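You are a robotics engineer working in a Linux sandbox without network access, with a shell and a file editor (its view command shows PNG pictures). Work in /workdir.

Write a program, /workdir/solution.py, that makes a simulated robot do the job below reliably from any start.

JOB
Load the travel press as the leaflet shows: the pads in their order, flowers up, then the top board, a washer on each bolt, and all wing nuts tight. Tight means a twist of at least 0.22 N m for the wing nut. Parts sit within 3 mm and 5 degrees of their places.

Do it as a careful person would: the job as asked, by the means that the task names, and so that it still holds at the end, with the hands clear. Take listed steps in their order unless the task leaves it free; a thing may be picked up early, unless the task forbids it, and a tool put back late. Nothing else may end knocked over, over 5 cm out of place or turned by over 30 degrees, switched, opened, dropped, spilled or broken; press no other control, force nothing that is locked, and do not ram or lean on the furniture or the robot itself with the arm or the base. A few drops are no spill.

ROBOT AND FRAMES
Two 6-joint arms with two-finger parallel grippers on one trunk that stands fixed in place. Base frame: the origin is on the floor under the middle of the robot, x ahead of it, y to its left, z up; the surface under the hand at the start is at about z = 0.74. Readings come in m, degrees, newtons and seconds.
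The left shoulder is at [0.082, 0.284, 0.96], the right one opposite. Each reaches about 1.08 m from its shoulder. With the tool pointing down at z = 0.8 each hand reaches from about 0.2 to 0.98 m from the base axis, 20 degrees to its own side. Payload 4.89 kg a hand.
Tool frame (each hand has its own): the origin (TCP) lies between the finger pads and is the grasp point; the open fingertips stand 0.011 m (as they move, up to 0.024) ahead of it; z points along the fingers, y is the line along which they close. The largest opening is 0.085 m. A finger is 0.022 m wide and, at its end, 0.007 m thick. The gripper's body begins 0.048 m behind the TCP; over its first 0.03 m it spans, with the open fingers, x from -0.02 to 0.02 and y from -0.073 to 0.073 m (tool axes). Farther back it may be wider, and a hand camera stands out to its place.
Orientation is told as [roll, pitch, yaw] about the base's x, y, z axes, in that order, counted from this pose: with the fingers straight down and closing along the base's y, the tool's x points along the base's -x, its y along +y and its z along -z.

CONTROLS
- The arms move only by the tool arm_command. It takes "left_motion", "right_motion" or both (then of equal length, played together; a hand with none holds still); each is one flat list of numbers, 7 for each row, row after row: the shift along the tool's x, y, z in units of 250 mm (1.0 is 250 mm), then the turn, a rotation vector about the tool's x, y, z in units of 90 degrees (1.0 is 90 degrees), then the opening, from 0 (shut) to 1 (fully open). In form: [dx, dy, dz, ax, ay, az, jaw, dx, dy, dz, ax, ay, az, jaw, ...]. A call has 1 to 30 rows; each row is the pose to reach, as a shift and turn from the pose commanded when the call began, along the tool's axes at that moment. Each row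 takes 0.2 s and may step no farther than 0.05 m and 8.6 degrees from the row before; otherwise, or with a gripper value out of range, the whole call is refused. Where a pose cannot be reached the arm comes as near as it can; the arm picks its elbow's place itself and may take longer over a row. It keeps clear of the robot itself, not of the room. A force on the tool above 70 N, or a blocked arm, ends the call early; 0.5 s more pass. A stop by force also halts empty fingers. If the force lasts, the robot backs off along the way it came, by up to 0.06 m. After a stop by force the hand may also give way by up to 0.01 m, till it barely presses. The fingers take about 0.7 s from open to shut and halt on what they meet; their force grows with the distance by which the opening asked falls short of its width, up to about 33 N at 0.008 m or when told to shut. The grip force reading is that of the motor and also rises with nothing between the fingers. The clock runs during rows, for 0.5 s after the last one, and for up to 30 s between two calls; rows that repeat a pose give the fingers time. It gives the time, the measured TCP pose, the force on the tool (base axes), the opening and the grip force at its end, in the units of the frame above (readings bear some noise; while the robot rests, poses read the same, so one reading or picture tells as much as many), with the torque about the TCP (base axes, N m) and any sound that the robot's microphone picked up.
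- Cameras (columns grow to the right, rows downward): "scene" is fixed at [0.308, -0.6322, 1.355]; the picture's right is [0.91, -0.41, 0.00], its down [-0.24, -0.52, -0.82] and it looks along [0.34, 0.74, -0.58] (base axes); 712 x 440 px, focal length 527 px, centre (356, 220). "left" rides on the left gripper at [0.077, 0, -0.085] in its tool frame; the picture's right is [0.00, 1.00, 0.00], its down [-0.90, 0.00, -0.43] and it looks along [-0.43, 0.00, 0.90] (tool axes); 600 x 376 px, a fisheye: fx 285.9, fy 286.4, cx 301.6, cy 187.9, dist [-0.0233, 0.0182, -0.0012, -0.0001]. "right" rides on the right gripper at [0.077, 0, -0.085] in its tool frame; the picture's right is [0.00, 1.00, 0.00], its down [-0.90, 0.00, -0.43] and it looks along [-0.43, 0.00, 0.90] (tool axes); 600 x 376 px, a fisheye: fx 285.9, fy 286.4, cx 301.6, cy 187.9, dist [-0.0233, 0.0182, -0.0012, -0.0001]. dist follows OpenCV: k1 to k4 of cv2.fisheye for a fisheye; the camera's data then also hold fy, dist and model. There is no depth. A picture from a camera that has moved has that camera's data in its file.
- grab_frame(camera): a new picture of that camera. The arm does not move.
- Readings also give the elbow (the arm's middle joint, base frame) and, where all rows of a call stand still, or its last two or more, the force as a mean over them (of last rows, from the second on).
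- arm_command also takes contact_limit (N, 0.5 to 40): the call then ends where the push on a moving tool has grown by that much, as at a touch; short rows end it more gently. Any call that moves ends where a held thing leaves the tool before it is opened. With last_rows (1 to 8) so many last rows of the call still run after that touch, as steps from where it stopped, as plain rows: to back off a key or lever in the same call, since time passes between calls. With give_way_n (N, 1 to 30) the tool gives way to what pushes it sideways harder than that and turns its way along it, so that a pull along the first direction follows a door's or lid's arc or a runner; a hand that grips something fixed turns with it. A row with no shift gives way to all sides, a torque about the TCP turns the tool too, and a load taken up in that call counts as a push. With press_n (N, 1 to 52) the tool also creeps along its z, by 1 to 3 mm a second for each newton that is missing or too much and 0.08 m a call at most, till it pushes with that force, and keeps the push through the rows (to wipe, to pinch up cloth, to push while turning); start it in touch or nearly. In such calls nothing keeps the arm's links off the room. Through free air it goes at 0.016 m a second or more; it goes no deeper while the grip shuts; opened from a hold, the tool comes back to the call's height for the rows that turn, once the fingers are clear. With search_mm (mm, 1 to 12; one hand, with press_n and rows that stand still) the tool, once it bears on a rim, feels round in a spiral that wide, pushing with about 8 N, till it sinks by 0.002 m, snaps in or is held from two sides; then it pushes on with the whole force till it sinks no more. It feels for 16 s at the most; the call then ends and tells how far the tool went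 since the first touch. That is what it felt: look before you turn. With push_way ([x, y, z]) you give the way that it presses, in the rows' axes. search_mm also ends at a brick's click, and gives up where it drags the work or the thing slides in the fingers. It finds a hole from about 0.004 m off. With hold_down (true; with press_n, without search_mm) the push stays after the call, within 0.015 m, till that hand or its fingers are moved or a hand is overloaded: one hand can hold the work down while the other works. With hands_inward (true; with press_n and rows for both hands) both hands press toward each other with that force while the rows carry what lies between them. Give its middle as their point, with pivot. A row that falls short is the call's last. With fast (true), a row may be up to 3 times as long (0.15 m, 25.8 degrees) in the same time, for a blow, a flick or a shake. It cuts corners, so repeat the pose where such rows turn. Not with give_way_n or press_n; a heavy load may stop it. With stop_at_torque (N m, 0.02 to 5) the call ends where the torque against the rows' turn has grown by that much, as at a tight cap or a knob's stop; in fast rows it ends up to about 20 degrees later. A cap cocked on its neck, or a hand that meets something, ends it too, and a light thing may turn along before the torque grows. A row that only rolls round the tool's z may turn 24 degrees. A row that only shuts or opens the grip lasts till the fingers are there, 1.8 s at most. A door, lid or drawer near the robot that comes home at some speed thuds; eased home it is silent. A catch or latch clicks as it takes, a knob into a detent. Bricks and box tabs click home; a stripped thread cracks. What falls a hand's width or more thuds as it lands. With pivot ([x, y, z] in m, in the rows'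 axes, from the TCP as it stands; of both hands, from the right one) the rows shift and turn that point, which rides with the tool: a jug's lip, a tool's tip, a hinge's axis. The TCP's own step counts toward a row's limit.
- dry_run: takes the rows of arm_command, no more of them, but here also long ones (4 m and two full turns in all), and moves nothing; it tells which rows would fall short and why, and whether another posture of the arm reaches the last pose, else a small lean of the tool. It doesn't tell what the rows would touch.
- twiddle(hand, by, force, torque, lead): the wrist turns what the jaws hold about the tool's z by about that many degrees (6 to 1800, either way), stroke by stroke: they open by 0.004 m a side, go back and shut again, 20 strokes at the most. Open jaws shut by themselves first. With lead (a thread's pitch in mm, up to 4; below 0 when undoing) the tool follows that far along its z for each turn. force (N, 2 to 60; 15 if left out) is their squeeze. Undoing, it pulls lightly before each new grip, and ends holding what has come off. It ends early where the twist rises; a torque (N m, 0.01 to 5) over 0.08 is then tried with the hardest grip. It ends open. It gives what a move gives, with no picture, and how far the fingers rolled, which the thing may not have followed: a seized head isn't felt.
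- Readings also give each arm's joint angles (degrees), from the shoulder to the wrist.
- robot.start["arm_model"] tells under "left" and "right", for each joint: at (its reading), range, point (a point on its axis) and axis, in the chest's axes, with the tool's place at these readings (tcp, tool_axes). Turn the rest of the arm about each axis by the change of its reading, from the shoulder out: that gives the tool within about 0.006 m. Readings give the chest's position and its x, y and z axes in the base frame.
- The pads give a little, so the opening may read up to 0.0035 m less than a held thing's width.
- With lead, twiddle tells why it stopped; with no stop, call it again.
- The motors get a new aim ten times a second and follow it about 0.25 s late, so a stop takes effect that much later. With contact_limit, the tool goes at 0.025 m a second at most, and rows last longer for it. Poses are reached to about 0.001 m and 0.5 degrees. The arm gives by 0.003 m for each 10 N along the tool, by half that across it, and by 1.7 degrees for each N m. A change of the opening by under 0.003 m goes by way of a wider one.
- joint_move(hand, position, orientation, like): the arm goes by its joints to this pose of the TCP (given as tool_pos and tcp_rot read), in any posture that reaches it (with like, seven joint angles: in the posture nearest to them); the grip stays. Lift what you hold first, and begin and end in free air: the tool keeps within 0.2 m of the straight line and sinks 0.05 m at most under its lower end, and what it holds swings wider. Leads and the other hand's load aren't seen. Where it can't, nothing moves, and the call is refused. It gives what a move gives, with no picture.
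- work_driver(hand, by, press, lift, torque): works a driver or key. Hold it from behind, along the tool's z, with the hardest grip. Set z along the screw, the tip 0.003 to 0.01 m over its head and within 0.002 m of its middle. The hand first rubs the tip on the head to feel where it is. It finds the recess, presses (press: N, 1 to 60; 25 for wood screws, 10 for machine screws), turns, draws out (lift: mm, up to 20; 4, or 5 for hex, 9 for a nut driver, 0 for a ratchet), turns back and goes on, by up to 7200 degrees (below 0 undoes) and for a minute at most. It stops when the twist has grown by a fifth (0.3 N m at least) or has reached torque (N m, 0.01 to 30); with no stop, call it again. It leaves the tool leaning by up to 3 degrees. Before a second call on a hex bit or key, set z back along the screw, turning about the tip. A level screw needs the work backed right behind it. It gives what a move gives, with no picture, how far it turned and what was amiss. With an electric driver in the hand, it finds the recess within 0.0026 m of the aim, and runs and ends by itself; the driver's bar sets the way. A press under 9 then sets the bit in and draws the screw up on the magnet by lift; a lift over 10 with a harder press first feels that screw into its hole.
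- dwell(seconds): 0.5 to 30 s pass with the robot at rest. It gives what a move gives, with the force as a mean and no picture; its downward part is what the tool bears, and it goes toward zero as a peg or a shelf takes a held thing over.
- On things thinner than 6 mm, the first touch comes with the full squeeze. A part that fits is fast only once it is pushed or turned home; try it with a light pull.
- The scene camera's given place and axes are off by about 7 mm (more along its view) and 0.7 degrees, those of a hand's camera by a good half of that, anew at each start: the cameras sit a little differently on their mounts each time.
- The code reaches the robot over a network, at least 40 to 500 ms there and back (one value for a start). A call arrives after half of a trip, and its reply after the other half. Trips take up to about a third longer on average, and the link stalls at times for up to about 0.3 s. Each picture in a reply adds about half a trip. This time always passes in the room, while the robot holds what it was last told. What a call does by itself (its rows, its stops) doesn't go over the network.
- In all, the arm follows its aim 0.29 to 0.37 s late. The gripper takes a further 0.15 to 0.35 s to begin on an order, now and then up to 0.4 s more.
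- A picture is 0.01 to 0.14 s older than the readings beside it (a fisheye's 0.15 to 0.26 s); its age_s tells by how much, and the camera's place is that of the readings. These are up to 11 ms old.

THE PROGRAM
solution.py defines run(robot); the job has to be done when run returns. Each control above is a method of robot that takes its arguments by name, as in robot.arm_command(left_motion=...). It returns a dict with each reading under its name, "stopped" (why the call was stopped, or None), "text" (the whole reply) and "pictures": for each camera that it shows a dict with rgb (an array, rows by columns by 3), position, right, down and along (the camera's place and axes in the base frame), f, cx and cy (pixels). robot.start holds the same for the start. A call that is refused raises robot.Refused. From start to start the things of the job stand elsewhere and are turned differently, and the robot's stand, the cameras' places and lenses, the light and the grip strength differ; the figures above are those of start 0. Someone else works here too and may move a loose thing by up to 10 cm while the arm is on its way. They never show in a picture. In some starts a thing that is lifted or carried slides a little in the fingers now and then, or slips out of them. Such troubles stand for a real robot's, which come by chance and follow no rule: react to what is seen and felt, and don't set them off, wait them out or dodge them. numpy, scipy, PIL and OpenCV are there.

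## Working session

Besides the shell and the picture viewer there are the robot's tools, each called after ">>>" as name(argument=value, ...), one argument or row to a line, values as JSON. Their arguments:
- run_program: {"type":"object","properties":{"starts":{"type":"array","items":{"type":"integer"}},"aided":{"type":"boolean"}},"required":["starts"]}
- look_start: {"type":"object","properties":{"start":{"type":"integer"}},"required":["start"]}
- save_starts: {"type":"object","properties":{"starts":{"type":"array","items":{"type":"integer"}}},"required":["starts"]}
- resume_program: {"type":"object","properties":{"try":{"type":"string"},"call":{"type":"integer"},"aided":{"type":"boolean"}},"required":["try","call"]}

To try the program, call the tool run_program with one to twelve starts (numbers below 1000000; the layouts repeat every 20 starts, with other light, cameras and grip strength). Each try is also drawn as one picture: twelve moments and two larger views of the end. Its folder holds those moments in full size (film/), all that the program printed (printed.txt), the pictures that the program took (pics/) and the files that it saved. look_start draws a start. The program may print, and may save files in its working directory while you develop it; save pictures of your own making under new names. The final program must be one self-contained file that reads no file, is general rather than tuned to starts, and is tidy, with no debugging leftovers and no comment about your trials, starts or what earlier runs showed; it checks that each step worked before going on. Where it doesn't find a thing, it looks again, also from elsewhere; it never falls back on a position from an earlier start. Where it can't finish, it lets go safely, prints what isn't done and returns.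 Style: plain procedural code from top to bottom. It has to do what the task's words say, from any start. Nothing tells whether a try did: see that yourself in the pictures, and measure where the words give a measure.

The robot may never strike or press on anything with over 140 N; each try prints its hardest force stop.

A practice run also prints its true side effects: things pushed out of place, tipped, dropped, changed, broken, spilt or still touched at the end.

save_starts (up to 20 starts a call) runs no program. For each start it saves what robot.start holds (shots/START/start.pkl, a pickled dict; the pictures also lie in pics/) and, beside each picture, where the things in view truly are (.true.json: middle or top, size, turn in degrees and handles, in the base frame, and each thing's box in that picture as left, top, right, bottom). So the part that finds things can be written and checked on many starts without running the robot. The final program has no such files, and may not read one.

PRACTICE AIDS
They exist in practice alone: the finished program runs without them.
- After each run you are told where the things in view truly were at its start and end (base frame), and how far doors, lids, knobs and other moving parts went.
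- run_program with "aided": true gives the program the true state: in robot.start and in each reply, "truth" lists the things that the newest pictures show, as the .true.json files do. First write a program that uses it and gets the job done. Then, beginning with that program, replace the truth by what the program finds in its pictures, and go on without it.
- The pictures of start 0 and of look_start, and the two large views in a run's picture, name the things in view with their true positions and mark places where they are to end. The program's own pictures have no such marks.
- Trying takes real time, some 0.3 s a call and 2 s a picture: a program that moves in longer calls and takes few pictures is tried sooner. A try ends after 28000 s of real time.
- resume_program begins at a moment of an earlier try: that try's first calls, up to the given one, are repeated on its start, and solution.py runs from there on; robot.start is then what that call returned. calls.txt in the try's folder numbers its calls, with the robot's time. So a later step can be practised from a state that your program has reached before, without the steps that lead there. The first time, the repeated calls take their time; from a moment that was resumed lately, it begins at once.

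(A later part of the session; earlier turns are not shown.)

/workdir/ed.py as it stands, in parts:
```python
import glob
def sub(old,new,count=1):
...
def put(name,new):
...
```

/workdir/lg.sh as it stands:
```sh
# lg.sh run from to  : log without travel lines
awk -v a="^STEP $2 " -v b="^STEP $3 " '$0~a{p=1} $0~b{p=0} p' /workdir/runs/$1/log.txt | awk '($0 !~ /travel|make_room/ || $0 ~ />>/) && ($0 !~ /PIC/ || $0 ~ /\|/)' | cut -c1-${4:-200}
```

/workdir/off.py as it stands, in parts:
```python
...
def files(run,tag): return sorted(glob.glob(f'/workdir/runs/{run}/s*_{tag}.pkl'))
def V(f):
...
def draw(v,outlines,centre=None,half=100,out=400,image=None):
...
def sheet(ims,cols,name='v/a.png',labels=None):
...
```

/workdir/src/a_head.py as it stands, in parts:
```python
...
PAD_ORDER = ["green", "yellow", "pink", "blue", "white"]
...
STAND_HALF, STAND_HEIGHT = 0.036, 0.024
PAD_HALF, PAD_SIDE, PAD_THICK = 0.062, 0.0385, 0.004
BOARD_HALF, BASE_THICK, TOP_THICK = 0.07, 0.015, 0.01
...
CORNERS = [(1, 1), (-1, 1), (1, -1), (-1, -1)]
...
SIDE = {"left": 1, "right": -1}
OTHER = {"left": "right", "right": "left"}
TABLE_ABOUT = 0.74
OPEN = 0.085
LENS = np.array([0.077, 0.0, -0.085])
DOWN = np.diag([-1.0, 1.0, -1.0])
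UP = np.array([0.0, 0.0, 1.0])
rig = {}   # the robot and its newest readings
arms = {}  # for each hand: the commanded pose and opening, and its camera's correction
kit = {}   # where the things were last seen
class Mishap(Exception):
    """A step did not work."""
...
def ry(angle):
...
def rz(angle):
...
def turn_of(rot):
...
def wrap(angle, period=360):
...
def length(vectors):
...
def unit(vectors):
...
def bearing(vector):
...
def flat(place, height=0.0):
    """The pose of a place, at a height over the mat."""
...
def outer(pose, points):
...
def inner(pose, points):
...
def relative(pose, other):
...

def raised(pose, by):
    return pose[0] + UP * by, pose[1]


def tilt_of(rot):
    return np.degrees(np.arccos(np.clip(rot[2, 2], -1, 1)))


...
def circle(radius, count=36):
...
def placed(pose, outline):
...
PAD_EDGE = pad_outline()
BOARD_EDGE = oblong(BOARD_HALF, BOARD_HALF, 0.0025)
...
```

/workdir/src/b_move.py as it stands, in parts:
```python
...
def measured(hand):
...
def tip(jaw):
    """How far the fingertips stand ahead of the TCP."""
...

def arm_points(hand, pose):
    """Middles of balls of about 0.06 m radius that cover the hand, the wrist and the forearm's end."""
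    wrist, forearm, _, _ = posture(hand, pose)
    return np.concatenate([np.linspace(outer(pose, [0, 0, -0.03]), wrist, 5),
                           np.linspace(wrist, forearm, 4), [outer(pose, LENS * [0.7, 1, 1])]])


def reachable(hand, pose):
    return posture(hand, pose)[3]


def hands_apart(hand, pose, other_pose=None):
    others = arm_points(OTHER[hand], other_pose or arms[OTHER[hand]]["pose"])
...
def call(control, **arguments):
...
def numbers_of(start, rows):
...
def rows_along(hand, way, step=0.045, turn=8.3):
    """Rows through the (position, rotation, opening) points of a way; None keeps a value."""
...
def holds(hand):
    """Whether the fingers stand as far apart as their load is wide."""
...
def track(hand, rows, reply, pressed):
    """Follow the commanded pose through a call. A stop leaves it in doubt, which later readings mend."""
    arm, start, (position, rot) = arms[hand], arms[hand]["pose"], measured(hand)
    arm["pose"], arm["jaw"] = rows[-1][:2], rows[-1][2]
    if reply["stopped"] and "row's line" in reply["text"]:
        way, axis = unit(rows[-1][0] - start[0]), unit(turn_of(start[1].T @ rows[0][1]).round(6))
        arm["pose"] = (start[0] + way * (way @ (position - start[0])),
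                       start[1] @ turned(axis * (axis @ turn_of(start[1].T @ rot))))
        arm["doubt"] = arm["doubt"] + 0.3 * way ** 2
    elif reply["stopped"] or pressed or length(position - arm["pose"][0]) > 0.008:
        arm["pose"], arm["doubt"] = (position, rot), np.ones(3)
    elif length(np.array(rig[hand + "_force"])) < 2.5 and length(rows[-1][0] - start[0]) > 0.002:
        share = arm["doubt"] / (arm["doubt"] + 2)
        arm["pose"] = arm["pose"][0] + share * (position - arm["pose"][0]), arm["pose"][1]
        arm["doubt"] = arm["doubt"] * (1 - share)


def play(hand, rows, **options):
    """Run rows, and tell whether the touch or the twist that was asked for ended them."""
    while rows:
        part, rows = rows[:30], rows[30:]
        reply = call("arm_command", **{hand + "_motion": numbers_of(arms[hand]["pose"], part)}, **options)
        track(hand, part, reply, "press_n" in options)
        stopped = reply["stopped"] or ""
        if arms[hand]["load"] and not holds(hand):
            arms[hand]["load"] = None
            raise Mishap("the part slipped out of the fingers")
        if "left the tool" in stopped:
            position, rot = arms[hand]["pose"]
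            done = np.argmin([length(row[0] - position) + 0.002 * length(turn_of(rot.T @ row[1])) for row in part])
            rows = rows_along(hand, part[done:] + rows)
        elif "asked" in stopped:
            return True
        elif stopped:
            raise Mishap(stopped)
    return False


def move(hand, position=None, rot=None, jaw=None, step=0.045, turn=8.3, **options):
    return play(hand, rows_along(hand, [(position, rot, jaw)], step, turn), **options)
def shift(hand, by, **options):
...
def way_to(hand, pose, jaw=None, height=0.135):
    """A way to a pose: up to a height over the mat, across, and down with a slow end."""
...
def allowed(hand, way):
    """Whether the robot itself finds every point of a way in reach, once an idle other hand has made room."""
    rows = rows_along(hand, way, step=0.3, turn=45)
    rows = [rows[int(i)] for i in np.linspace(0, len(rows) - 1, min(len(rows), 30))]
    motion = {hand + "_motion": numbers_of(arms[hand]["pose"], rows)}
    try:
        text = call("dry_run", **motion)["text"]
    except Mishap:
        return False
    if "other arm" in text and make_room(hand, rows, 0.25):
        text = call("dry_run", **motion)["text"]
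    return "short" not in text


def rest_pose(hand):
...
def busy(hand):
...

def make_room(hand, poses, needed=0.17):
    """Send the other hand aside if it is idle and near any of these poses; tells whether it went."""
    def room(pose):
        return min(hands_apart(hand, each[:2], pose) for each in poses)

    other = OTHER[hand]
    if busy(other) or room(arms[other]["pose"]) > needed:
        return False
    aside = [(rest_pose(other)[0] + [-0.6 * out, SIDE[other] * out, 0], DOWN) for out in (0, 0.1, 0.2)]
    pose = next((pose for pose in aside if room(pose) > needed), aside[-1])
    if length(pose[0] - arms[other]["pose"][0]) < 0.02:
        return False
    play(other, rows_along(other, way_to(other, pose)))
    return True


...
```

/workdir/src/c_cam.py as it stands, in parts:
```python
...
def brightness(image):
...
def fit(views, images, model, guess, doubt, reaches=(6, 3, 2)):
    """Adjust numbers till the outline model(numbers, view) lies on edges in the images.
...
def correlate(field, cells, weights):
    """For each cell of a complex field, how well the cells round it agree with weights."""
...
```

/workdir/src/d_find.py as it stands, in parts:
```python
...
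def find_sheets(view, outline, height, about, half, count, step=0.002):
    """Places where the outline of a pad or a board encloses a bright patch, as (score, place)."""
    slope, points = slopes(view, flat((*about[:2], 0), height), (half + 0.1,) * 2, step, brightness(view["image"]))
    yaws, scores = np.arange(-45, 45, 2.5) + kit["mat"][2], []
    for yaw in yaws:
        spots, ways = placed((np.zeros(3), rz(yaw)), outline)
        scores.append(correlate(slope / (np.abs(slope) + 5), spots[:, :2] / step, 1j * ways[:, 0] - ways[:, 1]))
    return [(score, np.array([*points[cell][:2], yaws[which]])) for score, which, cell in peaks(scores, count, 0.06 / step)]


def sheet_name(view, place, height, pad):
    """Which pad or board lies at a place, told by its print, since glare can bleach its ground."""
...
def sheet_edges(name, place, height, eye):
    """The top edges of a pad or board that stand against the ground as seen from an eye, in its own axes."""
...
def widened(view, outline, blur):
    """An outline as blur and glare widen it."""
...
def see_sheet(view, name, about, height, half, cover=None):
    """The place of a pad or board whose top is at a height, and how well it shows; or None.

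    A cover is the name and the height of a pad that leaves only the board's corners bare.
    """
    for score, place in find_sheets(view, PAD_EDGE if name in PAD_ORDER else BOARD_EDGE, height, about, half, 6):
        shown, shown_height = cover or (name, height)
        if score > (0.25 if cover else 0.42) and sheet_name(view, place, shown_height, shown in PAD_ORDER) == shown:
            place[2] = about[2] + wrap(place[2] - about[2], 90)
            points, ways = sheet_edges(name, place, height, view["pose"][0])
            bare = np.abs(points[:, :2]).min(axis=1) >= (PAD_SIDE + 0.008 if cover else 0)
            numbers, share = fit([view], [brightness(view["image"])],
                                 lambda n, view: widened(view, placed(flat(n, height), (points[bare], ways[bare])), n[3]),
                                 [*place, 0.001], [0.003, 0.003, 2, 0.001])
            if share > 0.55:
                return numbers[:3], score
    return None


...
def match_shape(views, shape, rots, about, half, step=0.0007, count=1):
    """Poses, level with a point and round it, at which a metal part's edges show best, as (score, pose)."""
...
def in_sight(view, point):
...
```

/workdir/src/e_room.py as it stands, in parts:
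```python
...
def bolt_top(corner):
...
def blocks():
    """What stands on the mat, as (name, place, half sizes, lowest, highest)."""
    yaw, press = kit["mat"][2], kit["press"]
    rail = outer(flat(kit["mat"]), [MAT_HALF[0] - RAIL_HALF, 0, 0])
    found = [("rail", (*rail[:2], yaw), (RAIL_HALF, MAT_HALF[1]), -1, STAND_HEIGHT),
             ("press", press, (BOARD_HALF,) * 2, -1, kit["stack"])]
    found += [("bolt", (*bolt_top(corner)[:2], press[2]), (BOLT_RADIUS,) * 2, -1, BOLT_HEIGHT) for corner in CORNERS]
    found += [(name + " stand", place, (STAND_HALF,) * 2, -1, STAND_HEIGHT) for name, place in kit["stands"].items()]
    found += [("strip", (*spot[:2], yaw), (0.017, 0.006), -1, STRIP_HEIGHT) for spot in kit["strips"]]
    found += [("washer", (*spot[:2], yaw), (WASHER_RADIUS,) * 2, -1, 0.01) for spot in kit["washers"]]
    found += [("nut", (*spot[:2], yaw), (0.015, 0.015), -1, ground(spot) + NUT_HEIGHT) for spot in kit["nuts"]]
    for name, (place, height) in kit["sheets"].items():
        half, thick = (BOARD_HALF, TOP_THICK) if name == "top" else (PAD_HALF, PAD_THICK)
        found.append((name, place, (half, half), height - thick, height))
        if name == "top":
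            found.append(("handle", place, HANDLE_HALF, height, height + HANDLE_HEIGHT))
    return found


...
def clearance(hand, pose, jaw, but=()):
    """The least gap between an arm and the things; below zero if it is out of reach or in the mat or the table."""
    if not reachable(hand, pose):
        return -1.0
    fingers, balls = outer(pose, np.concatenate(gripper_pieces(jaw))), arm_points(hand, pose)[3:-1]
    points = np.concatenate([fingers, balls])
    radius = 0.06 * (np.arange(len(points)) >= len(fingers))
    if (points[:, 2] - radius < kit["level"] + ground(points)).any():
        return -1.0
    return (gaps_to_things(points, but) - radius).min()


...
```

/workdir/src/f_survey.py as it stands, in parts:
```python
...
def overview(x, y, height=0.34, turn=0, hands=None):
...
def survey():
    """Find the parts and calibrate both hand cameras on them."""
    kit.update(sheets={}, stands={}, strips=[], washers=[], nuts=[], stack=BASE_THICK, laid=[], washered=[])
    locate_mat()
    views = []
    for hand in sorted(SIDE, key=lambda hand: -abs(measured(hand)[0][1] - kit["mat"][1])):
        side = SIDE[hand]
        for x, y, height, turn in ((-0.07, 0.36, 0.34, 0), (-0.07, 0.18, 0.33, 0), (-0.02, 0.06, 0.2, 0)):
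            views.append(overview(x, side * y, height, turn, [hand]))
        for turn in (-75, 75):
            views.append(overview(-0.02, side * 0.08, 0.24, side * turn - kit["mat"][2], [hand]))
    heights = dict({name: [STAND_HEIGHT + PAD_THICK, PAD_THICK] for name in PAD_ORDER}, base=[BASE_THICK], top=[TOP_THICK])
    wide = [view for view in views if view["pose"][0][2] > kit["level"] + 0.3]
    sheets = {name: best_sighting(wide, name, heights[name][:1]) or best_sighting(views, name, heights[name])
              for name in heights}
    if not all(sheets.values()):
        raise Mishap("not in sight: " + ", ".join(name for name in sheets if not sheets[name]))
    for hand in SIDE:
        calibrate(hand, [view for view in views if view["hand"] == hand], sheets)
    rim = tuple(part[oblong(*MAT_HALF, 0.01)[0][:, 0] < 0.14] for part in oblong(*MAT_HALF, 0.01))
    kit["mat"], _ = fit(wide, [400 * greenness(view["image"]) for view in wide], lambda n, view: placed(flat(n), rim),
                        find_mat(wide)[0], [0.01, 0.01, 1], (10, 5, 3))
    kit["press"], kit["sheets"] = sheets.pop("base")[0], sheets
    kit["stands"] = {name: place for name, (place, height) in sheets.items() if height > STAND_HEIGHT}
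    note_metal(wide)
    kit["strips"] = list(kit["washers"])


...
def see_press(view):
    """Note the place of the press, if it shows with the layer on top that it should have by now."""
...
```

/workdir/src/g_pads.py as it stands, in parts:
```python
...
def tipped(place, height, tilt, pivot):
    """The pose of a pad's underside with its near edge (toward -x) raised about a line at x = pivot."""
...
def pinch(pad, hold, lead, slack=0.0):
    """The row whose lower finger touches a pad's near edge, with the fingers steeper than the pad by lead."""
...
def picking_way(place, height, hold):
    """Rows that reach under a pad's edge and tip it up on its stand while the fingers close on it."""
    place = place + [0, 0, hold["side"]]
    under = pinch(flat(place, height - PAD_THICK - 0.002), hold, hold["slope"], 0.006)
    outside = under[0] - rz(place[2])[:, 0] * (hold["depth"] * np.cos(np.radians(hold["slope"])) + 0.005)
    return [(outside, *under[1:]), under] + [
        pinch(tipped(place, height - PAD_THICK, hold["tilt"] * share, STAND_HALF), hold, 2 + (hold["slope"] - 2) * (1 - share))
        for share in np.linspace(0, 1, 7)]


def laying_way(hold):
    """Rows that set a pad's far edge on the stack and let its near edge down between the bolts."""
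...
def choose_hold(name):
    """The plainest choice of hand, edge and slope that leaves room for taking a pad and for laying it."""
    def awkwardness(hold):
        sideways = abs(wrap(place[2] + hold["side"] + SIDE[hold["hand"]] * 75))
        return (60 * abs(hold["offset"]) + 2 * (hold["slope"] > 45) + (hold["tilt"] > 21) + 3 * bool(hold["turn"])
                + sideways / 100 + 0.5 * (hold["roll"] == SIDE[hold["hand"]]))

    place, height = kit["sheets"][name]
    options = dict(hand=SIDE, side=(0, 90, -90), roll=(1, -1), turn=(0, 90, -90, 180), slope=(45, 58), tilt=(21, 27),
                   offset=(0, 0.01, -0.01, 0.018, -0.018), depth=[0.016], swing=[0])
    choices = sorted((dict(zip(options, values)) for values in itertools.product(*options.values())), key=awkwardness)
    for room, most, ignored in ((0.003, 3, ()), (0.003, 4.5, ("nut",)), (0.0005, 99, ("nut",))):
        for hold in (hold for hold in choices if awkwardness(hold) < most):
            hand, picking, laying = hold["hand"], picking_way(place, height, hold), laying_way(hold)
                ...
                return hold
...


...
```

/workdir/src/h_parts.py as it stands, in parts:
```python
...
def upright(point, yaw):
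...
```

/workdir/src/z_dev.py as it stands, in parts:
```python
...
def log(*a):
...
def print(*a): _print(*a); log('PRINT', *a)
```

```bash
cd /workdir && cat > slips.py <<'E'
import sys,re,glob,numpy as np
from scipy.spatial.transform import Rotation as R
# relative pose of the held thing over each carry
for d in sorted(glob.glob(f'runs/{sys.argv[1]}_start*'),key=lambda x:int(x.split('start')[1])):
    out=[];base=None;n=0
    for l in open(d+'/log.txt'):
        m=re.match(r'(\d+) ([\d.]+) (\S+) ([lr]) (\[.*?\]) (\[.*?\]) (\[.*?\]) T \S+ o (\S+) (\S+)',l)
        if not m: continue
        w=m[3]; p=np.array(eval(m[5])); rot=R.from_euler('xyz',eval(m[6]),degrees=True).as_matrix()@np.diag([-1,1,-1])
        if w.endswith('grasp') and 'tighten' not in w: base='new'; hand=m[4]; n+=1; continue
        if base is None or m[4]!=hand: continue
        if 'release' in w or 'take_anew' in w or float(m[9])<1.2: base=None; continue
        if float(m[8])<1.5: out.append(f'{m[1]}:{w}:OUT'); base=None; continue
        want={'lay_pad':('green','yello','pink','blue','white'),'lay_top':('top',),'lay_was':('washe',)}.get(w[:7],('wing',))
        c=[(np.linalg.norm(np.array(eval(x[1]))-p),x) for x in re.findall(r'([a-z]+)(\[[-\d,]+\])(-?\d+),(\d+)',l.split('|')[-1]) if x[0] in want]
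        if not c or min(c)[0]>(85 if 'pad' in w else 32): continue
        x=min(c)[1]; rel=(np.array(eval(x[1]))-p)@rot
        if isinstance(base,str): base=(rel,x[0])
        elif x[0]==base[1] and np.linalg.norm(rel-base[0])>(4 if 'pad' in w else 1.6): out.append(f"{m[1]}:{x[0]}:{w.split('/')[-1]}:{(rel-base[0]).round(1).tolist()}t{x[3]}".replace(' ','')); base=(rel,x[0])
    print(d[5:],n,'grasps',' '.join(out[:9]))
E
python slips.py 015; python slips.py 014; grep -h "lay_top" -A0 runs/015_start*/log.txt | grep -c seat/sink; grep -h "top in hand" runs/015_start*/log.txt; for s in 9 12 15 18 19; do awk '/^STEP/{if(n)printf "%s:%d ",st,n; st=$2; n=0} /seat\/sink/{n++} END{print ""}' runs/015_start$s/log.txt; done; sh lg.sh 015_start18 15 16 170 | grep -v DRY | head -8
```

```text
015_start0 0 grasps 
015_start1 6 grasps 170:blue:travel:[0.3,-15.9,3.5]t37 182:blue:lay_pad:[-0.5,10.2,-1.6]t12
015_start3 5 grasps 
015_start4 6 grasps 
015_start5 4 grasps 
015_start9 17 grasps 
015_start12 19 grasps 338:washe:travel:[1.1,0.1,-2.5]t14 502:wing:travel:[-3.1,0.6,2.0]t13 524:wing:sink:[1.7,-0.1,0.3]t0 777:wing:travel:[-0.3,-0.2,-4.9]t3 778:wing:sink:[-1.0,0.3,-1.3]t1 810:wing:sink:[-0.6,-0.2,17.5]t0 811:wing:seat:[0.7,0.2,-17.1]t2
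015_start13 2 grasps 57:green:travel:[6.9,0.7,0.4]t30
015_start15 10 grasps 385:lay_washer/pick_up:OUT
015_start17 0 grasps 
015_start18 18 grasps 
015_start19 13 grasps 381:wing:travel:[0.8,0.1,2.1]t0 408:wing:sink:[-1.2,-0.5,1.0]t3 421:wing:seat:[1.6,0.8,0.1]t4 426:wing:sink:[-0.7,-10.0,2.6]t0 428:let_go:OUT 454:wing:seat:[-0.8,-0.1,-4.1]t1 461:wing:sink:[2.1,-0.9,16.8]t0 462:wing:seat:[-1.3,1.1,-16.6]t1 465:wing:sink:[1.1,-0.4,16.9]t0
014_start2 14 grasps 
5
top in hand [[-0.0004, 0.0002, -0.0003], [-0.5, 0.2, -0.2]] 0.9375
top in hand [[-0.0005, -0.0002, -0.0007], [-0.4, 0.2, -0.0]] 0.8541666666666666
top in hand [[-0.0006, 0.0005, -0.0003], [-0.5, 0.3, -0.1]] 0.9791666666666666
top in hand [[-0.0004, 0.0002, -0.0006], [-0.3, 0.3, 0.0]] 0.9166666666666666
top in hand [[-0.0002, 0.0003, -0.0005], [-0.3, 0.4, -0.1]] 0.8958333333333334
7:1 8:1 9:2 10:1 11:1 12:1 13:1 14:1 15:1 
7:1 8:1 9:2 10:1 11:3 12:1 13:1 14:48 
7:1 8:1 9:2 10:1 
7:1 8:1 9:1 10:1 11:2 12:1 13:2 14:1 15:1 
7:1 8:1 9:1 10:1 11:2 12:71 
STEP 15 start_nut ((-1, -1),) call 599
   = see_nut [0.3614, [[0.5007, -0.4622, 0.7509], [4.6, -4.2, 3.1]]]  3.8s
   = locate_nut [[0.5007, -0.4622, 0.75], [4.6, -4.2, 3.1]]  4.0s
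614 1184.4 start_nut/pick_up/come_down/centre r [500.0,-462.7,797.0] [0.0,-0.1,3.5] [-0.2,0.1,-0.3] T 0.01 o 49.1 0.0  
615 1186.5 start_nut/pick_up/come_down/sink r [501.0,-463.0,774.6] [0.0,-0.1,3.5] [0.2,0.7,0.0] T 0.02 o 49.1 0.1  
616 1188.2 start_nut/pick_up/grasp r [500.7,-462.8,775.4] [-0.1,-0.2,3.5] [0.2,-1.0,3.4] T 0.02 o 12.9 27.8  | wing[499,-470,754]-75,50
617 1189.6 start_nut/pick_up/grasp/release r [500.6,-462.9,774.5] [-0.1,-0.2,3.5] [0.6,0.0,0.4] T -0.04 o 22.7 0.0  | wing[500,-469,754]-81,47
PRINT start_nut (-1, -1) - the fingers missed the part
```

```bash
cd /workdir && cat > e2.py <<'E'
exec(open('ed.py').read())
put('posture','''
def shoulder(hand):
    return np.array([0.06, 0.42 * SIDE[hand], 0.0]) + rig["chest position"]


def posture(hand, pose):
    """The arm at a tool pose: its wrist's middle, the forearm's end, its heading, and if it gets there."""
    wrist = pose[0] - 0.242 * pose[1][:, 2]
    span = wrist - shoulder(hand)
    heading = bearing(span) + SIDE[hand] * np.degrees(np.arcsin(0.134 / max(length(span[:2]), 0.14)))
    across = rz(heading)[:, 1]
    link = np.cross(pose[1][:, 2], across)
    forearm = wrist - 0.1 * unit(link) + 0.127 * SIDE[hand] * across
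    possible = (0.22 < length(forearm - shoulder(hand)) < 0.811 and length(link) > 0.3
                and pose[1][:, 0] @ unit(link) < np.cos(np.radians(12)))
    return wrist, forearm, heading, possible
''')
put('arm_points','''
def arm_points(hand, pose):
    """Middles of balls of about 0.06 m radius that cover an arm; the first four cover its hand."""
    wrist, forearm, heading, _ = posture(hand, pose)
    across, span = rz(heading)[:, 1], forearm - shoulder(hand)
    along = min(UPPER_ARM, (UPPER_ARM ** 2 - FOREARM ** 2 + span @ span) / (2 * length(span)))
    elbow = shoulder(hand) + unit(span) * along + np.cross(unit(span), across) * np.sqrt(UPPER_ARM ** 2 - along ** 2)
    return np.concatenate([[outer(pose, LENS * [0.7, 1, 1])], np.linspace(outer(pose, [0, 0, -0.03]), wrist, 5),
                           np.linspace(wrist, forearm, 4), np.linspace(forearm, elbow, 8),
                           np.linspace(elbow, shoulder(hand), 8) - 0.135 * SIDE[hand] * across])
''')
sub('TABLE_ABOUT = 0.74\n','TABLE_ABOUT = 0.74\nUPPER_ARM, FOREARM = 0.425, 0.392\n')
sub('arm_points(hand, pose)[3:-1]','arm_points(hand, pose)[4:12]')
sub('''        half, thick = (BOARD_HALF, TOP_THICK) if name == "top" else (PAD_HALF, PAD_THICK)
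        found.append((name, place, (half, half), height - thick, height))
''','''        found.append((name, place, (BOARD_HALF if name == "top" else PAD_HALF,) * 2, -1, height))
''')
E
python e2.py; cat > t5.py <<'E'
exec(open('off.py').read())
def load(run,n):
    V(files(run,'survey')[0]); st=pickle.load(open(f'runs/{run}/step{n:02d}.st','rb')); kit.update(st['kit']); arms.update(st['arms'])
def why(hand,row,but):
    if not reachable(hand,row): return -1,'reach'
    if clearance(hand,row[:2],row[2],but)==-1: return -1,'floor'
    names=set(b[0] for b in blocks())
    return min((round(1000*clearance(hand,row[:2],row[2],tuple(names-{n}))),n[:9]) for n in names if n not in but)
if __name__=='__main__':
  for run in ('015_start17','015_start4'):
    load(run,2); print(run,kit['mat'],kit['press'])
    for name,hand,side,roll in (('green','right',90,1),('yellow','left',-90,-1),('pink','left',-90,-1),('blue','left',-90,-1),('white','right',90,1)):
        for slope,tilt,off in ((45,21,0),(45,27,0),(52,27,0),(58,27,0),(52,27,-.01),(52,33,0)):
            hold=dict(hand=hand,side=side,roll=roll,turn=0,slope=slope,tilt=tilt,offset=off,depth=.016,swing=0)
            p,l=picking_way(*kit['sheets'][name],hold),laying_way(hold); but=(name,name+' stand')
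            if name in('green','blue') or slope==45: print(name,slope,tilt,off,*[why(hand,r,but) for r in (p[0],p[5],p[-1])],'|',*[why(hand,r,but+('press',)) for r in (l[0],l[2],l[-1])])
        del kit['sheets'][name]; kit['stack']+=.004
  for run,n,hand in (('015_start9',18,'left'),('015_start18',16,'right')):
    load(run,n); side=SIDE[hand]
    working = [upright(bolt_top((x, -side)) + UP * 0.02, yaw) for x in (1, -1) for yaw in (-90, 0, 90)]
    spot = outer(flat(kit["press"], kit["stack"]), [0, 0.055 * side, 0])
    for lean, swing, roll in itertools.product((50,40, 28), (0, 30, -30), (90, -90)):
            rot = rz(kit["press"][2] - 90 * side + swing) @ ry(-lean) @ rz(roll * side) @ DOWN
            pose = spot + UP * 0.005 - rot[:, 2] * tip(0), rot
            print(lean,swing,roll,why(hand,(*pose,0),('press',)),round(min(hands_apart(hand,pose,o) for o in working),3),end=' ; ')
    print()
E
python t5.py | tr -d "'"
```

```text
015_start17 [ 0.55  0.12 -0.03] [ 0.55  0.12 -0.07]
green 45 21 0 (-3, pink) (3, bolt) (-1, handle) | (44, bolt) (23, pink) (6, pink)
green 45 27 0 (-3, pink) (3, bolt) (3, bolt) | (59, bolt) (30, bolt) (6, pink)
green 52 27 0 (-3, pink) (3, bolt) (3, bolt) | (59, bolt) (30, bolt) (6, pink)
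green 58 27 0 (2, pink) (3, bolt) (3, bolt) | (59, bolt) (30, bolt) (6, pink)
green 52 27 -0.01 (6, pink) (12, bolt) (12, bolt) | (59, bolt) (21, bolt) (6, pink)
green 52 33 0 (-3, pink) (3, bolt) (11, bolt) | (71, bolt) (30, bolt) (6, pink)
yellow 45 21 0 (133, blue) (129, blue) (128, blue) | (44, bolt) (16, blue) (2, blue)
yellow 45 27 0 (133, blue) (128, blue) (124, blue) | (59, bolt) (30, bolt) (2, blue)
pink 45 21 0 (-4, press) (3, press) (3, blue) | (44, bolt) (20, blue) (5, blue)
pink 45 27 0 (-4, press) (8, press) (22, blue) | (59, bolt) (30, bolt) (5, blue)
blue 45 21 0 (-4, yellow st) (7, yellow st) (7, yellow st) | (44, bolt) (28, green sta) (21, green sta)
blue 45 27 0 (-4, yellow st) (13, yellow st) (26, yellow st) | (59, bolt) (30, bolt) (21, green sta)
blue 52 27 0 (1, yellow st) (16, yellow st) (26, yellow st) | (59, bolt) (30, bolt) (21, green sta)
blue 58 27 0 (3, yellow st) (19, yellow st) (26, yellow st) | (59, bolt) (30, bolt) (21, green sta)
blue 52 27 -0.01 (1, yellow st) (16, yellow st) (26, yellow st) | (59, bolt) (25, bolt) (23, bolt)
blue 52 33 0 (1, yellow st) (22, yellow st) (42, yellow st) | (71, bolt) (36, bolt) (21, green sta)
white 45 21 0 (47, rail) (46, rail) (47, rail) | (44, bolt) (30, bolt) (22, top)
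white 45 27 0 (47, rail) (46, rail) (46, rail) | (59, bolt) (30, bolt) (22, top)
015_start4 [0.6  0.17 0.  ] [ 0.6   0.17 -0.09]
green 45 21 0 (2, press) (3, bolt) (-3, handle) | (44, bolt) (30, bolt) (14, top)
green 45 27 0 (2, press) (3, bolt) (3, bolt) | (59, bolt) (30, bolt) (14, top)
green 52 27 0 (3, bolt) (3, bolt) (3, bolt) | (59, bolt) (30, bolt) (14, top)
green 58 27 0 (3, bolt) (3, bolt) (3, bolt) | (59, bolt) (30, bolt) (14, top)
green 52 27 -0.01 (7, press) (12, bolt) (12, bolt) | (59, bolt) (21, bolt) (14, top)
green 52 33 0 (3, bolt) (3, bolt) (11, bolt) | (71, bolt) (30, bolt) (14, top)
yellow 45 21 0 (62, pink) (62, pink) (62, pink) | (44, bolt) (16, blue) (2, blue)
yellow 45 27 0 (62, pink) (62, pink) (62, pink) | (59, bolt) (30, bolt) (2, blue)
pink 45 21 0 (4, white) (-2, white) (16, white) | (44, bolt) (20, blue) (5, blue)
pink 45 27 0 (4, white) (3, white) (25, white) | (59, bolt) (30, bolt) (5, blue)
blue 45 21 0 (-4, yellow st) (7, yellow st) (7, yellow st) | (44, bolt) (28, green sta) (20, green sta)
blue 45 27 0 (-4, yellow st) (13, yellow st) (26, yellow st) | (59, bolt) (30, bolt) (20, green sta)
blue 52 27 0 (1, yellow st) (16, yellow st) (26, yellow st) | (59, bolt) (30, bolt) (20, green sta)
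blue 58 27 0 (3, yellow st) (19, yellow st) (26, yellow st) | (59, bolt) (30, bolt) (20, green sta)
blue 52 27 -0.01 (1, yellow st) (16, yellow st) (26, yellow st) | (59, bolt) (25, bolt) (23, bolt)
blue 52 33 0 (1, yellow st) (22, yellow st) (42, yellow st) | (71, bolt) (36, bolt) (20, green sta)
white 45 21 0 (-1, reach) (-1, reach) (-1, reach) | (44, bolt) (30, bolt) (21, top)
white 45 27 0 (-1, reach) (-1, reach) (-1, reach) | (59, bolt) (30, bolt) (21, top)
50 0 90 (29, blue stan) 0.134 ; 50 0 -90 (29, blue stan) 0.134 ; 50 30 90 (18, bolt) 0.114 ; 50 30 -90 (18, bolt) 0.123 ; 50 -30 90 (18, bolt) 0.123 ; 50 -30 -90 (18, bolt) 0.114 ; 40 0 90 (30, bolt) 0.126 ; 40 0 -90 (-1, reach) 0.126 ; 40 30 90 (19, bolt) 0.097 ; 40 30 -90 (19, bolt) 0.116 ; 40 -30 90 (19, bolt) 0.116 ; 40 -30 -90 (19, bolt) 0.097 ; 28 0 90 (30, bolt) 0.107 ; 28 0 -90 (-1, reach) 0.107 ; 28 30 90 (21, bolt) 0.076 ; 28 30 -90 (21, bolt) 0.104 ; 28 -30 90 (21, bolt) 0.104 ; 28 -30 -90 (21, bolt) 0.076 ; 
50 0 90 (30, bolt) 0.134 ; 50 0 -90 (-1, reach) 0.134 ; 50 30 90 (18, bolt) 0.124 ; 50 30 -90 (18, bolt) 0.113 ; 50 -30 90 (18, bolt) 0.115 ; 50 -30 -90 (18, bolt) 0.123 ; 40 0 90 (30, bolt) 0.125 ; 40 0 -90 (-1, reach) 0.125 ; 40 30 90 (19, bolt) 0.117 ; 40 30 -90 (19, bolt) 0.096 ; 40 -30 90 (19, bolt) 0.098 ; 40 -30 -90 (19, bolt) 0.115 ; 28 0 90 (30, bolt) 0.107 ; 28 0 -90 (30, bolt) 0.107 ; 28 30 90 (21, bolt) 0.105 ; 28 30 -90 (21, bolt) 0.076 ; 28 -30 90 (21, bolt) 0.077 ; 28 -30 -90 (21, bolt) 0.104 ; 
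```

```bash
cd /workdir && grep -c "def shoulder" src/b_move.py && cat > t6.py <<'E'
exec(open('off.py').read())
from multiprocessing import Pool
import collections
def one(f):
    v=V(f); out=[]
    if v['pose'][0][2]<1.0: return out
    st=glob.glob(f.rsplit('/',1)[0]+'/s0*survey.pkl'); T={}
    for g in st[:12]:
        for t in pickle.load(open(g,'rb'))['truth']: T[t['name']]=np.array(t['centre'])
    for nm,h in (('white',.028),('base',.015),('top',.01)):
        for score,place in find_sheets(v,PAD_EDGE if nm=='white' else BOARD_EDGE,h,v['pose'][0],.25,6):
            if score<.35: continue
            name=sheet_name(v,place,h,nm=='white')
            if not name or (nm!='white' and name!=nm): continue
            e=sheet_edges(name,place,h,v['pose'][0])
            n,share=fit([v],[brightness(v['image'])],lambda n,view:widened(view,placed(flat(n,h),e),n[3]),[*place,.001],[.003,.003,2,.001])
            ok=any(name in k and length(c[:2]-place[:2])<.02 for k,c in T.items())
            out.append((ok,name,score,share))
    return out
with Pool(2) as p: R=sum(p.map(one,sorted(glob.glob('runs/015*/s00*survey.pkl'))),[])
for n in PAD_ORDER+['base','top']:
    t=np.array([r[2:] for r in R if r[0] and r[1]==n]); print(n,len(t),np.percentile(t,[0,10,50],axis=0).ravel(),'false',sorted([(round(r[2],2),round(float(r[3]),2)) for r in R if not r[0] and r[1]==n])[-7:])
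E
python t6.py; cat > t7.py <<'E'
exec(open('off.py').read())
W={0:[],1:[]};N={0:[],1:[]};W2={0:[],1:[]}
for s in (9,12,15,18,19):
    for f in files(f'015_start{s}','locate_press'):
        v=V(f)
        if 'top' not in kit['laid'] or not see_press(v): continue
        for c in CORNERS:
            b=bolt_top(c)
            if not in_sight(v,b): continue
            has=lambda n:int(any(t['name']==n and length(np.array(t['centre'])-b)<.015 for t in v['truth']))
            if not has('wing nut'):
                W[has('washer')].append(match_shape([v],lambda t:circle(.0122,60),[np.eye(3)],b-UP*.0095,.002,.0005)[0][0])
            N[has('wing nut')].append(match_shape([v],nut_edges,[rz(y) for y in range(0,180,6)],b+UP*.003,.003,.0005)[0][0])
for n,X in (('w',W),('n',N)):
    for k in X: print(n,k,len(X[k]),np.percentile(X[k],[0,3,10,50,90,97,100]))
S=[]
for s in (1,3,9,12,13,15,18,19):
    pass
E
python t7.py
```

```text
1
green 21 [0.42 0.81 0.44 0.91 0.85 0.96] false []
yellow 24 [0.61 0.89 0.81 0.9  0.9  0.94] false [(0.41, 0.54), (0.41, 0.59), (0.42, 0.0), (0.42, 0.45), (0.42, 0.51), (0.44, 0.51), (0.46, 0.74)]
pink 13 [0.55 0.87 0.77 0.89 0.89 0.92] false [(0.36, 0.33), (0.37, 0.46), (0.38, 0.37), (0.41, 0.57)]
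blue 28 [0.46 0.9  0.53 0.9  0.89 0.94] false []
white 13 [0.59 0.88 0.69 0.91 0.9  0.96] false [(0.37, 0.29), (0.37, 0.37), (0.37, 0.6), (0.38, 0.21), (0.38, 0.31), (0.39, 0.32), (0.4, 0.43)]
base 28 [0.39 0.8  0.46 0.86 0.73 0.9 ] false [(0.46, 0.63), (0.46, 0.64), (0.46, 0.65), (0.47, 0.46), (0.47, 0.49), (0.47, 0.52), (0.47, 0.72)]
top 22 [0.52 0.72 0.54 0.89 0.75 0.93] false [(0.44, 0.72), (0.45, 0.48), (0.45, 0.65), (0.45, 0.67), (0.46, 0.53), (0.47, 0.63), (0.67, 0.94)]
w 0 95 [0.   0.04 0.05 0.11 0.22 0.26 0.28]
w 1 75 [0.56 0.61 0.69 0.81 0.89 0.91 0.91]
n 0 170 [0.11 0.13 0.13 0.16 0.2  0.21 0.24]
n 1 35 [0.3  0.31 0.42 0.5  0.57 0.59 0.6 ]
```

```bash
cd /workdir && cat > e3.py <<'E'
exec(open('ed.py').read())
# ---- moving
sub('''    elif reply["stopped"] or pressed or length(position - arm["pose"][0]) > 0.008:''','''    elif reply["stopped"] or pressed or gap_between(arm["pose"], (position, rot)) > 0.01:''')
sub('''def tilt_of(rot):''','''def gap_between(pose, other):
    return length(pose[0] - other[0]) + 0.002 * length(turn_of(pose[1].T @ other[1]))


def tilt_of(rot):''')
sub('''def raised(pose, by):''','''def inverse(pose):
    return relative(pose, (np.zeros(3), np.eye(3)))


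def raised(pose, by):''')
put('play','''
def play(hand, rows, **options):
    """Run rows, and tell whether the touch or the twist that was asked for ended them."""
    while rows:
        part, rows = rows[:30], rows[30:]
        reply = call("arm_command", **{hand + "_motion": numbers_of(arms[hand]["pose"], part)}, **options)
        track(hand, part, reply, "press_n" in options)
        stopped = reply["stopped"] or ""
        if arms[hand]["load"] and not holds(hand):
            arms[hand]["load"] = None
            raise Mishap("the part slipped out of the fingers")
        if "left the tool" in stopped:
            done = np.argmin([gap_between(row, arms[hand]["pose"]) for row in part])
            rows = rows_along(hand, part[done:] + rows)
        elif "asked" in stopped:
            return True
        elif stopped:
            raise Mishap(stopped)
        elif "out of reach" in reply["text"] and not rows and gap_between(part[-1], measured(hand)) > 0.006:
            raise Mishap(f"the {hand} arm fell short")
    return False
''')
put('centre','''
def centre(hand, point, axes=(1, 1, 0)):
    """Take out the miss that the joints' friction leaves."""
    for _ in range(3):
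        miss = (point - measured(hand)[0]) * axes
        if length(miss) > 0.001:
            shift(hand, 0.7 * miss)
''')
put('reachable','''
def reachable(hand, pose):
    wrist, _, _, possible = posture(hand, pose)
    return possible and length((wrist - shoulder(OTHER[hand]))[:2]) > 0.3
''')
put('make_room','''
def make_room(hand, poses, needed=0.17):
    """Send the other hand aside if it is idle and near any of these poses; tells whether it went."""
    def room(pose):
        return min(needed, min(hands_apart(hand, each[:2], pose) for each in poses))

    other = OTHER[hand]
    aside = [(rest_pose(other)[0] + [-0.6 * out, SIDE[other] * out, 0], DOWN) for out in (0, 0.1, 0.2)]
    pose = max([arms[other]["pose"]] + aside, key=room)
    if busy(other) or gap_between(pose, arms[other]["pose"]) < 0.02:
        return False
    play(other, rows_along(other, way_to(other, pose)))
    return True
''')
# ---- sheets
sub('''        scores.append(correlate(slope / (np.abs(slope) + 5), spots[:, :2] / step, 1j * ways[:, 0] - ways[:, 1]))
''','''        scores.append(correlate(slope / (np.abs(slope) + 5), spots[:, :2] / step, 1j * ways[:, 0] - ways[:, 1]))
        scores[-1][np.abs(points[..., :2] - about[:2]).max(axis=-1) > half] = -1
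''')
sub('if share > 0.55:\n                return numbers[:3], score','if share > (0.55 if cover or name in kit["laid"] else 0.76):\n                return numbers[:3], score')
sub('''        for x, y, height, turn in ((-0.07, 0.36, 0.34, 0), (-0.07, 0.18, 0.33, 0), (-0.02, 0.06, 0.2, 0)):
            views.append(overview(x, side * y, height, turn, [hand]))''','''        for x, y, height in ((-0.08, 0.36, 0.34), (0.05, 0.3, 0.32), (-0.08, 0.16, 0.33), (0.06, 0.1, 0.32), (-0.02, 0.06, 0.2)):
            views.append(overview(x, side * y, height, 0, [hand]))''')
# ---- pads
sub('''        pinch(tipped(place, height - PAD_THICK, hold["tilt"] * share, STAND_HALF), hold, 2 + (hold["slope"] - 2) * (1 - share))
''','''        pinch(tipped(place, height - PAD_THICK, hold["tilt"] * share, STAND_HALF), hold, hold["slope"] * (1 - share), 0.005)
''')
sub('''        sideways = abs(wrap(place[2] + hold["side"] + SIDE[hold["hand"]] * 75))
        return (60 * abs(hold["offset"]) + 2 * (hold["slope"] > 45) + (hold["tilt"] > 21) + 3 * bool(hold["turn"])
                + sideways / 100 + 0.5 * (hold["roll"] == SIDE[hold["hand"]]))
''','''        sideways = sum(abs(wrap(place[2] + hold["side"] + turn + SIDE[hold["hand"]] * 75)) for turn in (0, hold["turn"]))
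        return (50 * abs(hold["offset"]) + (hold["slope"] - 45) / 15 + (hold["tilt"] - 21) / 20 + 3 * bool(hold["turn"])
                + sideways / 70 + 0.5 * (hold["roll"] == SIDE[hold["hand"]]))
''')
sub('slope=(45, 58)','slope=(45, 52, 58)')
sub('''    for room, most, ignored in ((0.003, 3, ()), (0.003, 4.5, ("nut",)), (0.0005, 99, ("nut",))):''','''    for room, most, ignored in ((0.005, 2.7, ()), (0.002, 3.4, ()), (0.002, 7, ()), (0.0005, 99, ("nut",))):''')
E
python e3.py; cat > t8.py <<'E'
exec(open('t5.py').read().split("if __name__")[0])
allowed=lambda *a:True
for s in (1,3,5,9,12,13,18,19):
    load(f'015_start{s}',2); out=[]
    for name in PAD_ORDER:
        t=time.time()
        try: h=choose_hold(name); out.append(f"{h['hand'][0]} s{h['side']} r{h['roll']} t{h['turn']} {h['slope']}/{h['tilt']} {h['offset']*1000:.0f} ({time.time()-t:.0f}s)")
        except Mishap: out.append('none')
        del kit['sheets'][name]; kit['stack']+=.004
    print(s,kit['mat'],' | '.join(out))
for f in sorted(glob.glob('runs/015*/s00*survey.pkl')):
    v=V(f)
    if v['pose'][0][2]<1.0: continue
    r=see_sheet(v,'top',[*v['pose'][0][:2],kit['mat'][2]],.01,.25)
    if r and length(inner(flat(kit['mat']),[*r[0][:2],0])[:2]-[.068,-.175])>.04: print(f,r,kit['mat']); sheet([draw(v,[placed(flat(r[0],.01),BOARD_EDGE)])],1)
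E
python t8.py
```

```text
1 [ 0.6   0.12 -0.04] r s90 r1 t0 45/27 -18 (0s) | l s-90 r-1 t0 45/21 10 (0s) | l s-90 r-1 t0 45/27 0 (1s) | r s90 r1 t0 45/27 10 (0s) | l s-90 r-1 t0 45/21 0 (0s)
3 [ 0.6   0.02 -0.05] r s90 r1 t0 45/21 -18 (0s) | l s-90 r-1 t0 45/21 10 (0s) | l s-90 r-1 t0 45/21 0 (0s) | r s90 r1 t0 45/21 10 (0s) | r s90 r1 t0 45/21 0 (0s)
5 [ 0.5   0.02 -0.02] r s90 r1 t0 45/27 -18 (0s) | l s-90 r-1 t0 45/21 10 (0s) | l s-90 r-1 t0 45/21 0 (0s) | r s90 r1 t0 45/27 10 (0s) | r s90 r1 t0 45/21 0 (0s)
9 [ 0.55  0.12 -0.07] r s90 r1 t0 45/27 -18 (0s) | l s-90 r-1 t0 45/21 10 (0s) | l s-90 r-1 t0 45/21 0 (0s) | l s-90 r-1 t0 58/21 0 (1s) | r s0 r1 t0 45/21 0 (0s)
12 [ 0.5   0.12 -0.  ] r s90 r1 t0 45/27 -18 (0s) | l s-90 r-1 t0 45/21 10 (0s) | l s-90 r-1 t0 45/21 0 (0s) | r s90 r1 t0 45/27 10 (0s) | r s90 r1 t0 45/21 0 (0s)
13 [ 0.69  0.09 45.01] l s90 r-1 t180 45/27 0 (7s) | r s0 r1 t0 45/21 0 (0s) | r s0 r1 t0 58/21 -10 (0s) | r s0 r1 t0 45/21 0 (0s) | r s0 r1 t0 45/21 0 (0s)
18 [ 0.5  -0.03 -0.03] r s90 r1 t0 45/21 -18 (0s) | l s-90 r-1 t0 45/21 10 (0s) | l s-90 r-1 t0 45/21 0 (0s) | r s90 r1 t0 52/21 10 (0s) | r s90 r1 t0 45/21 0 (0s)
19 [ 0.6   0.17 -0.  ] r s90 r1 t0 45/27 -18 (0s) | l s-90 r-1 t0 45/21 10 (0s) | l s-90 r-1 t0 45/21 0 (0s) | r s90 r1 t0 45/27 10 (0s) | l s0 r-1 t0 45/21 0 (0s)
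```

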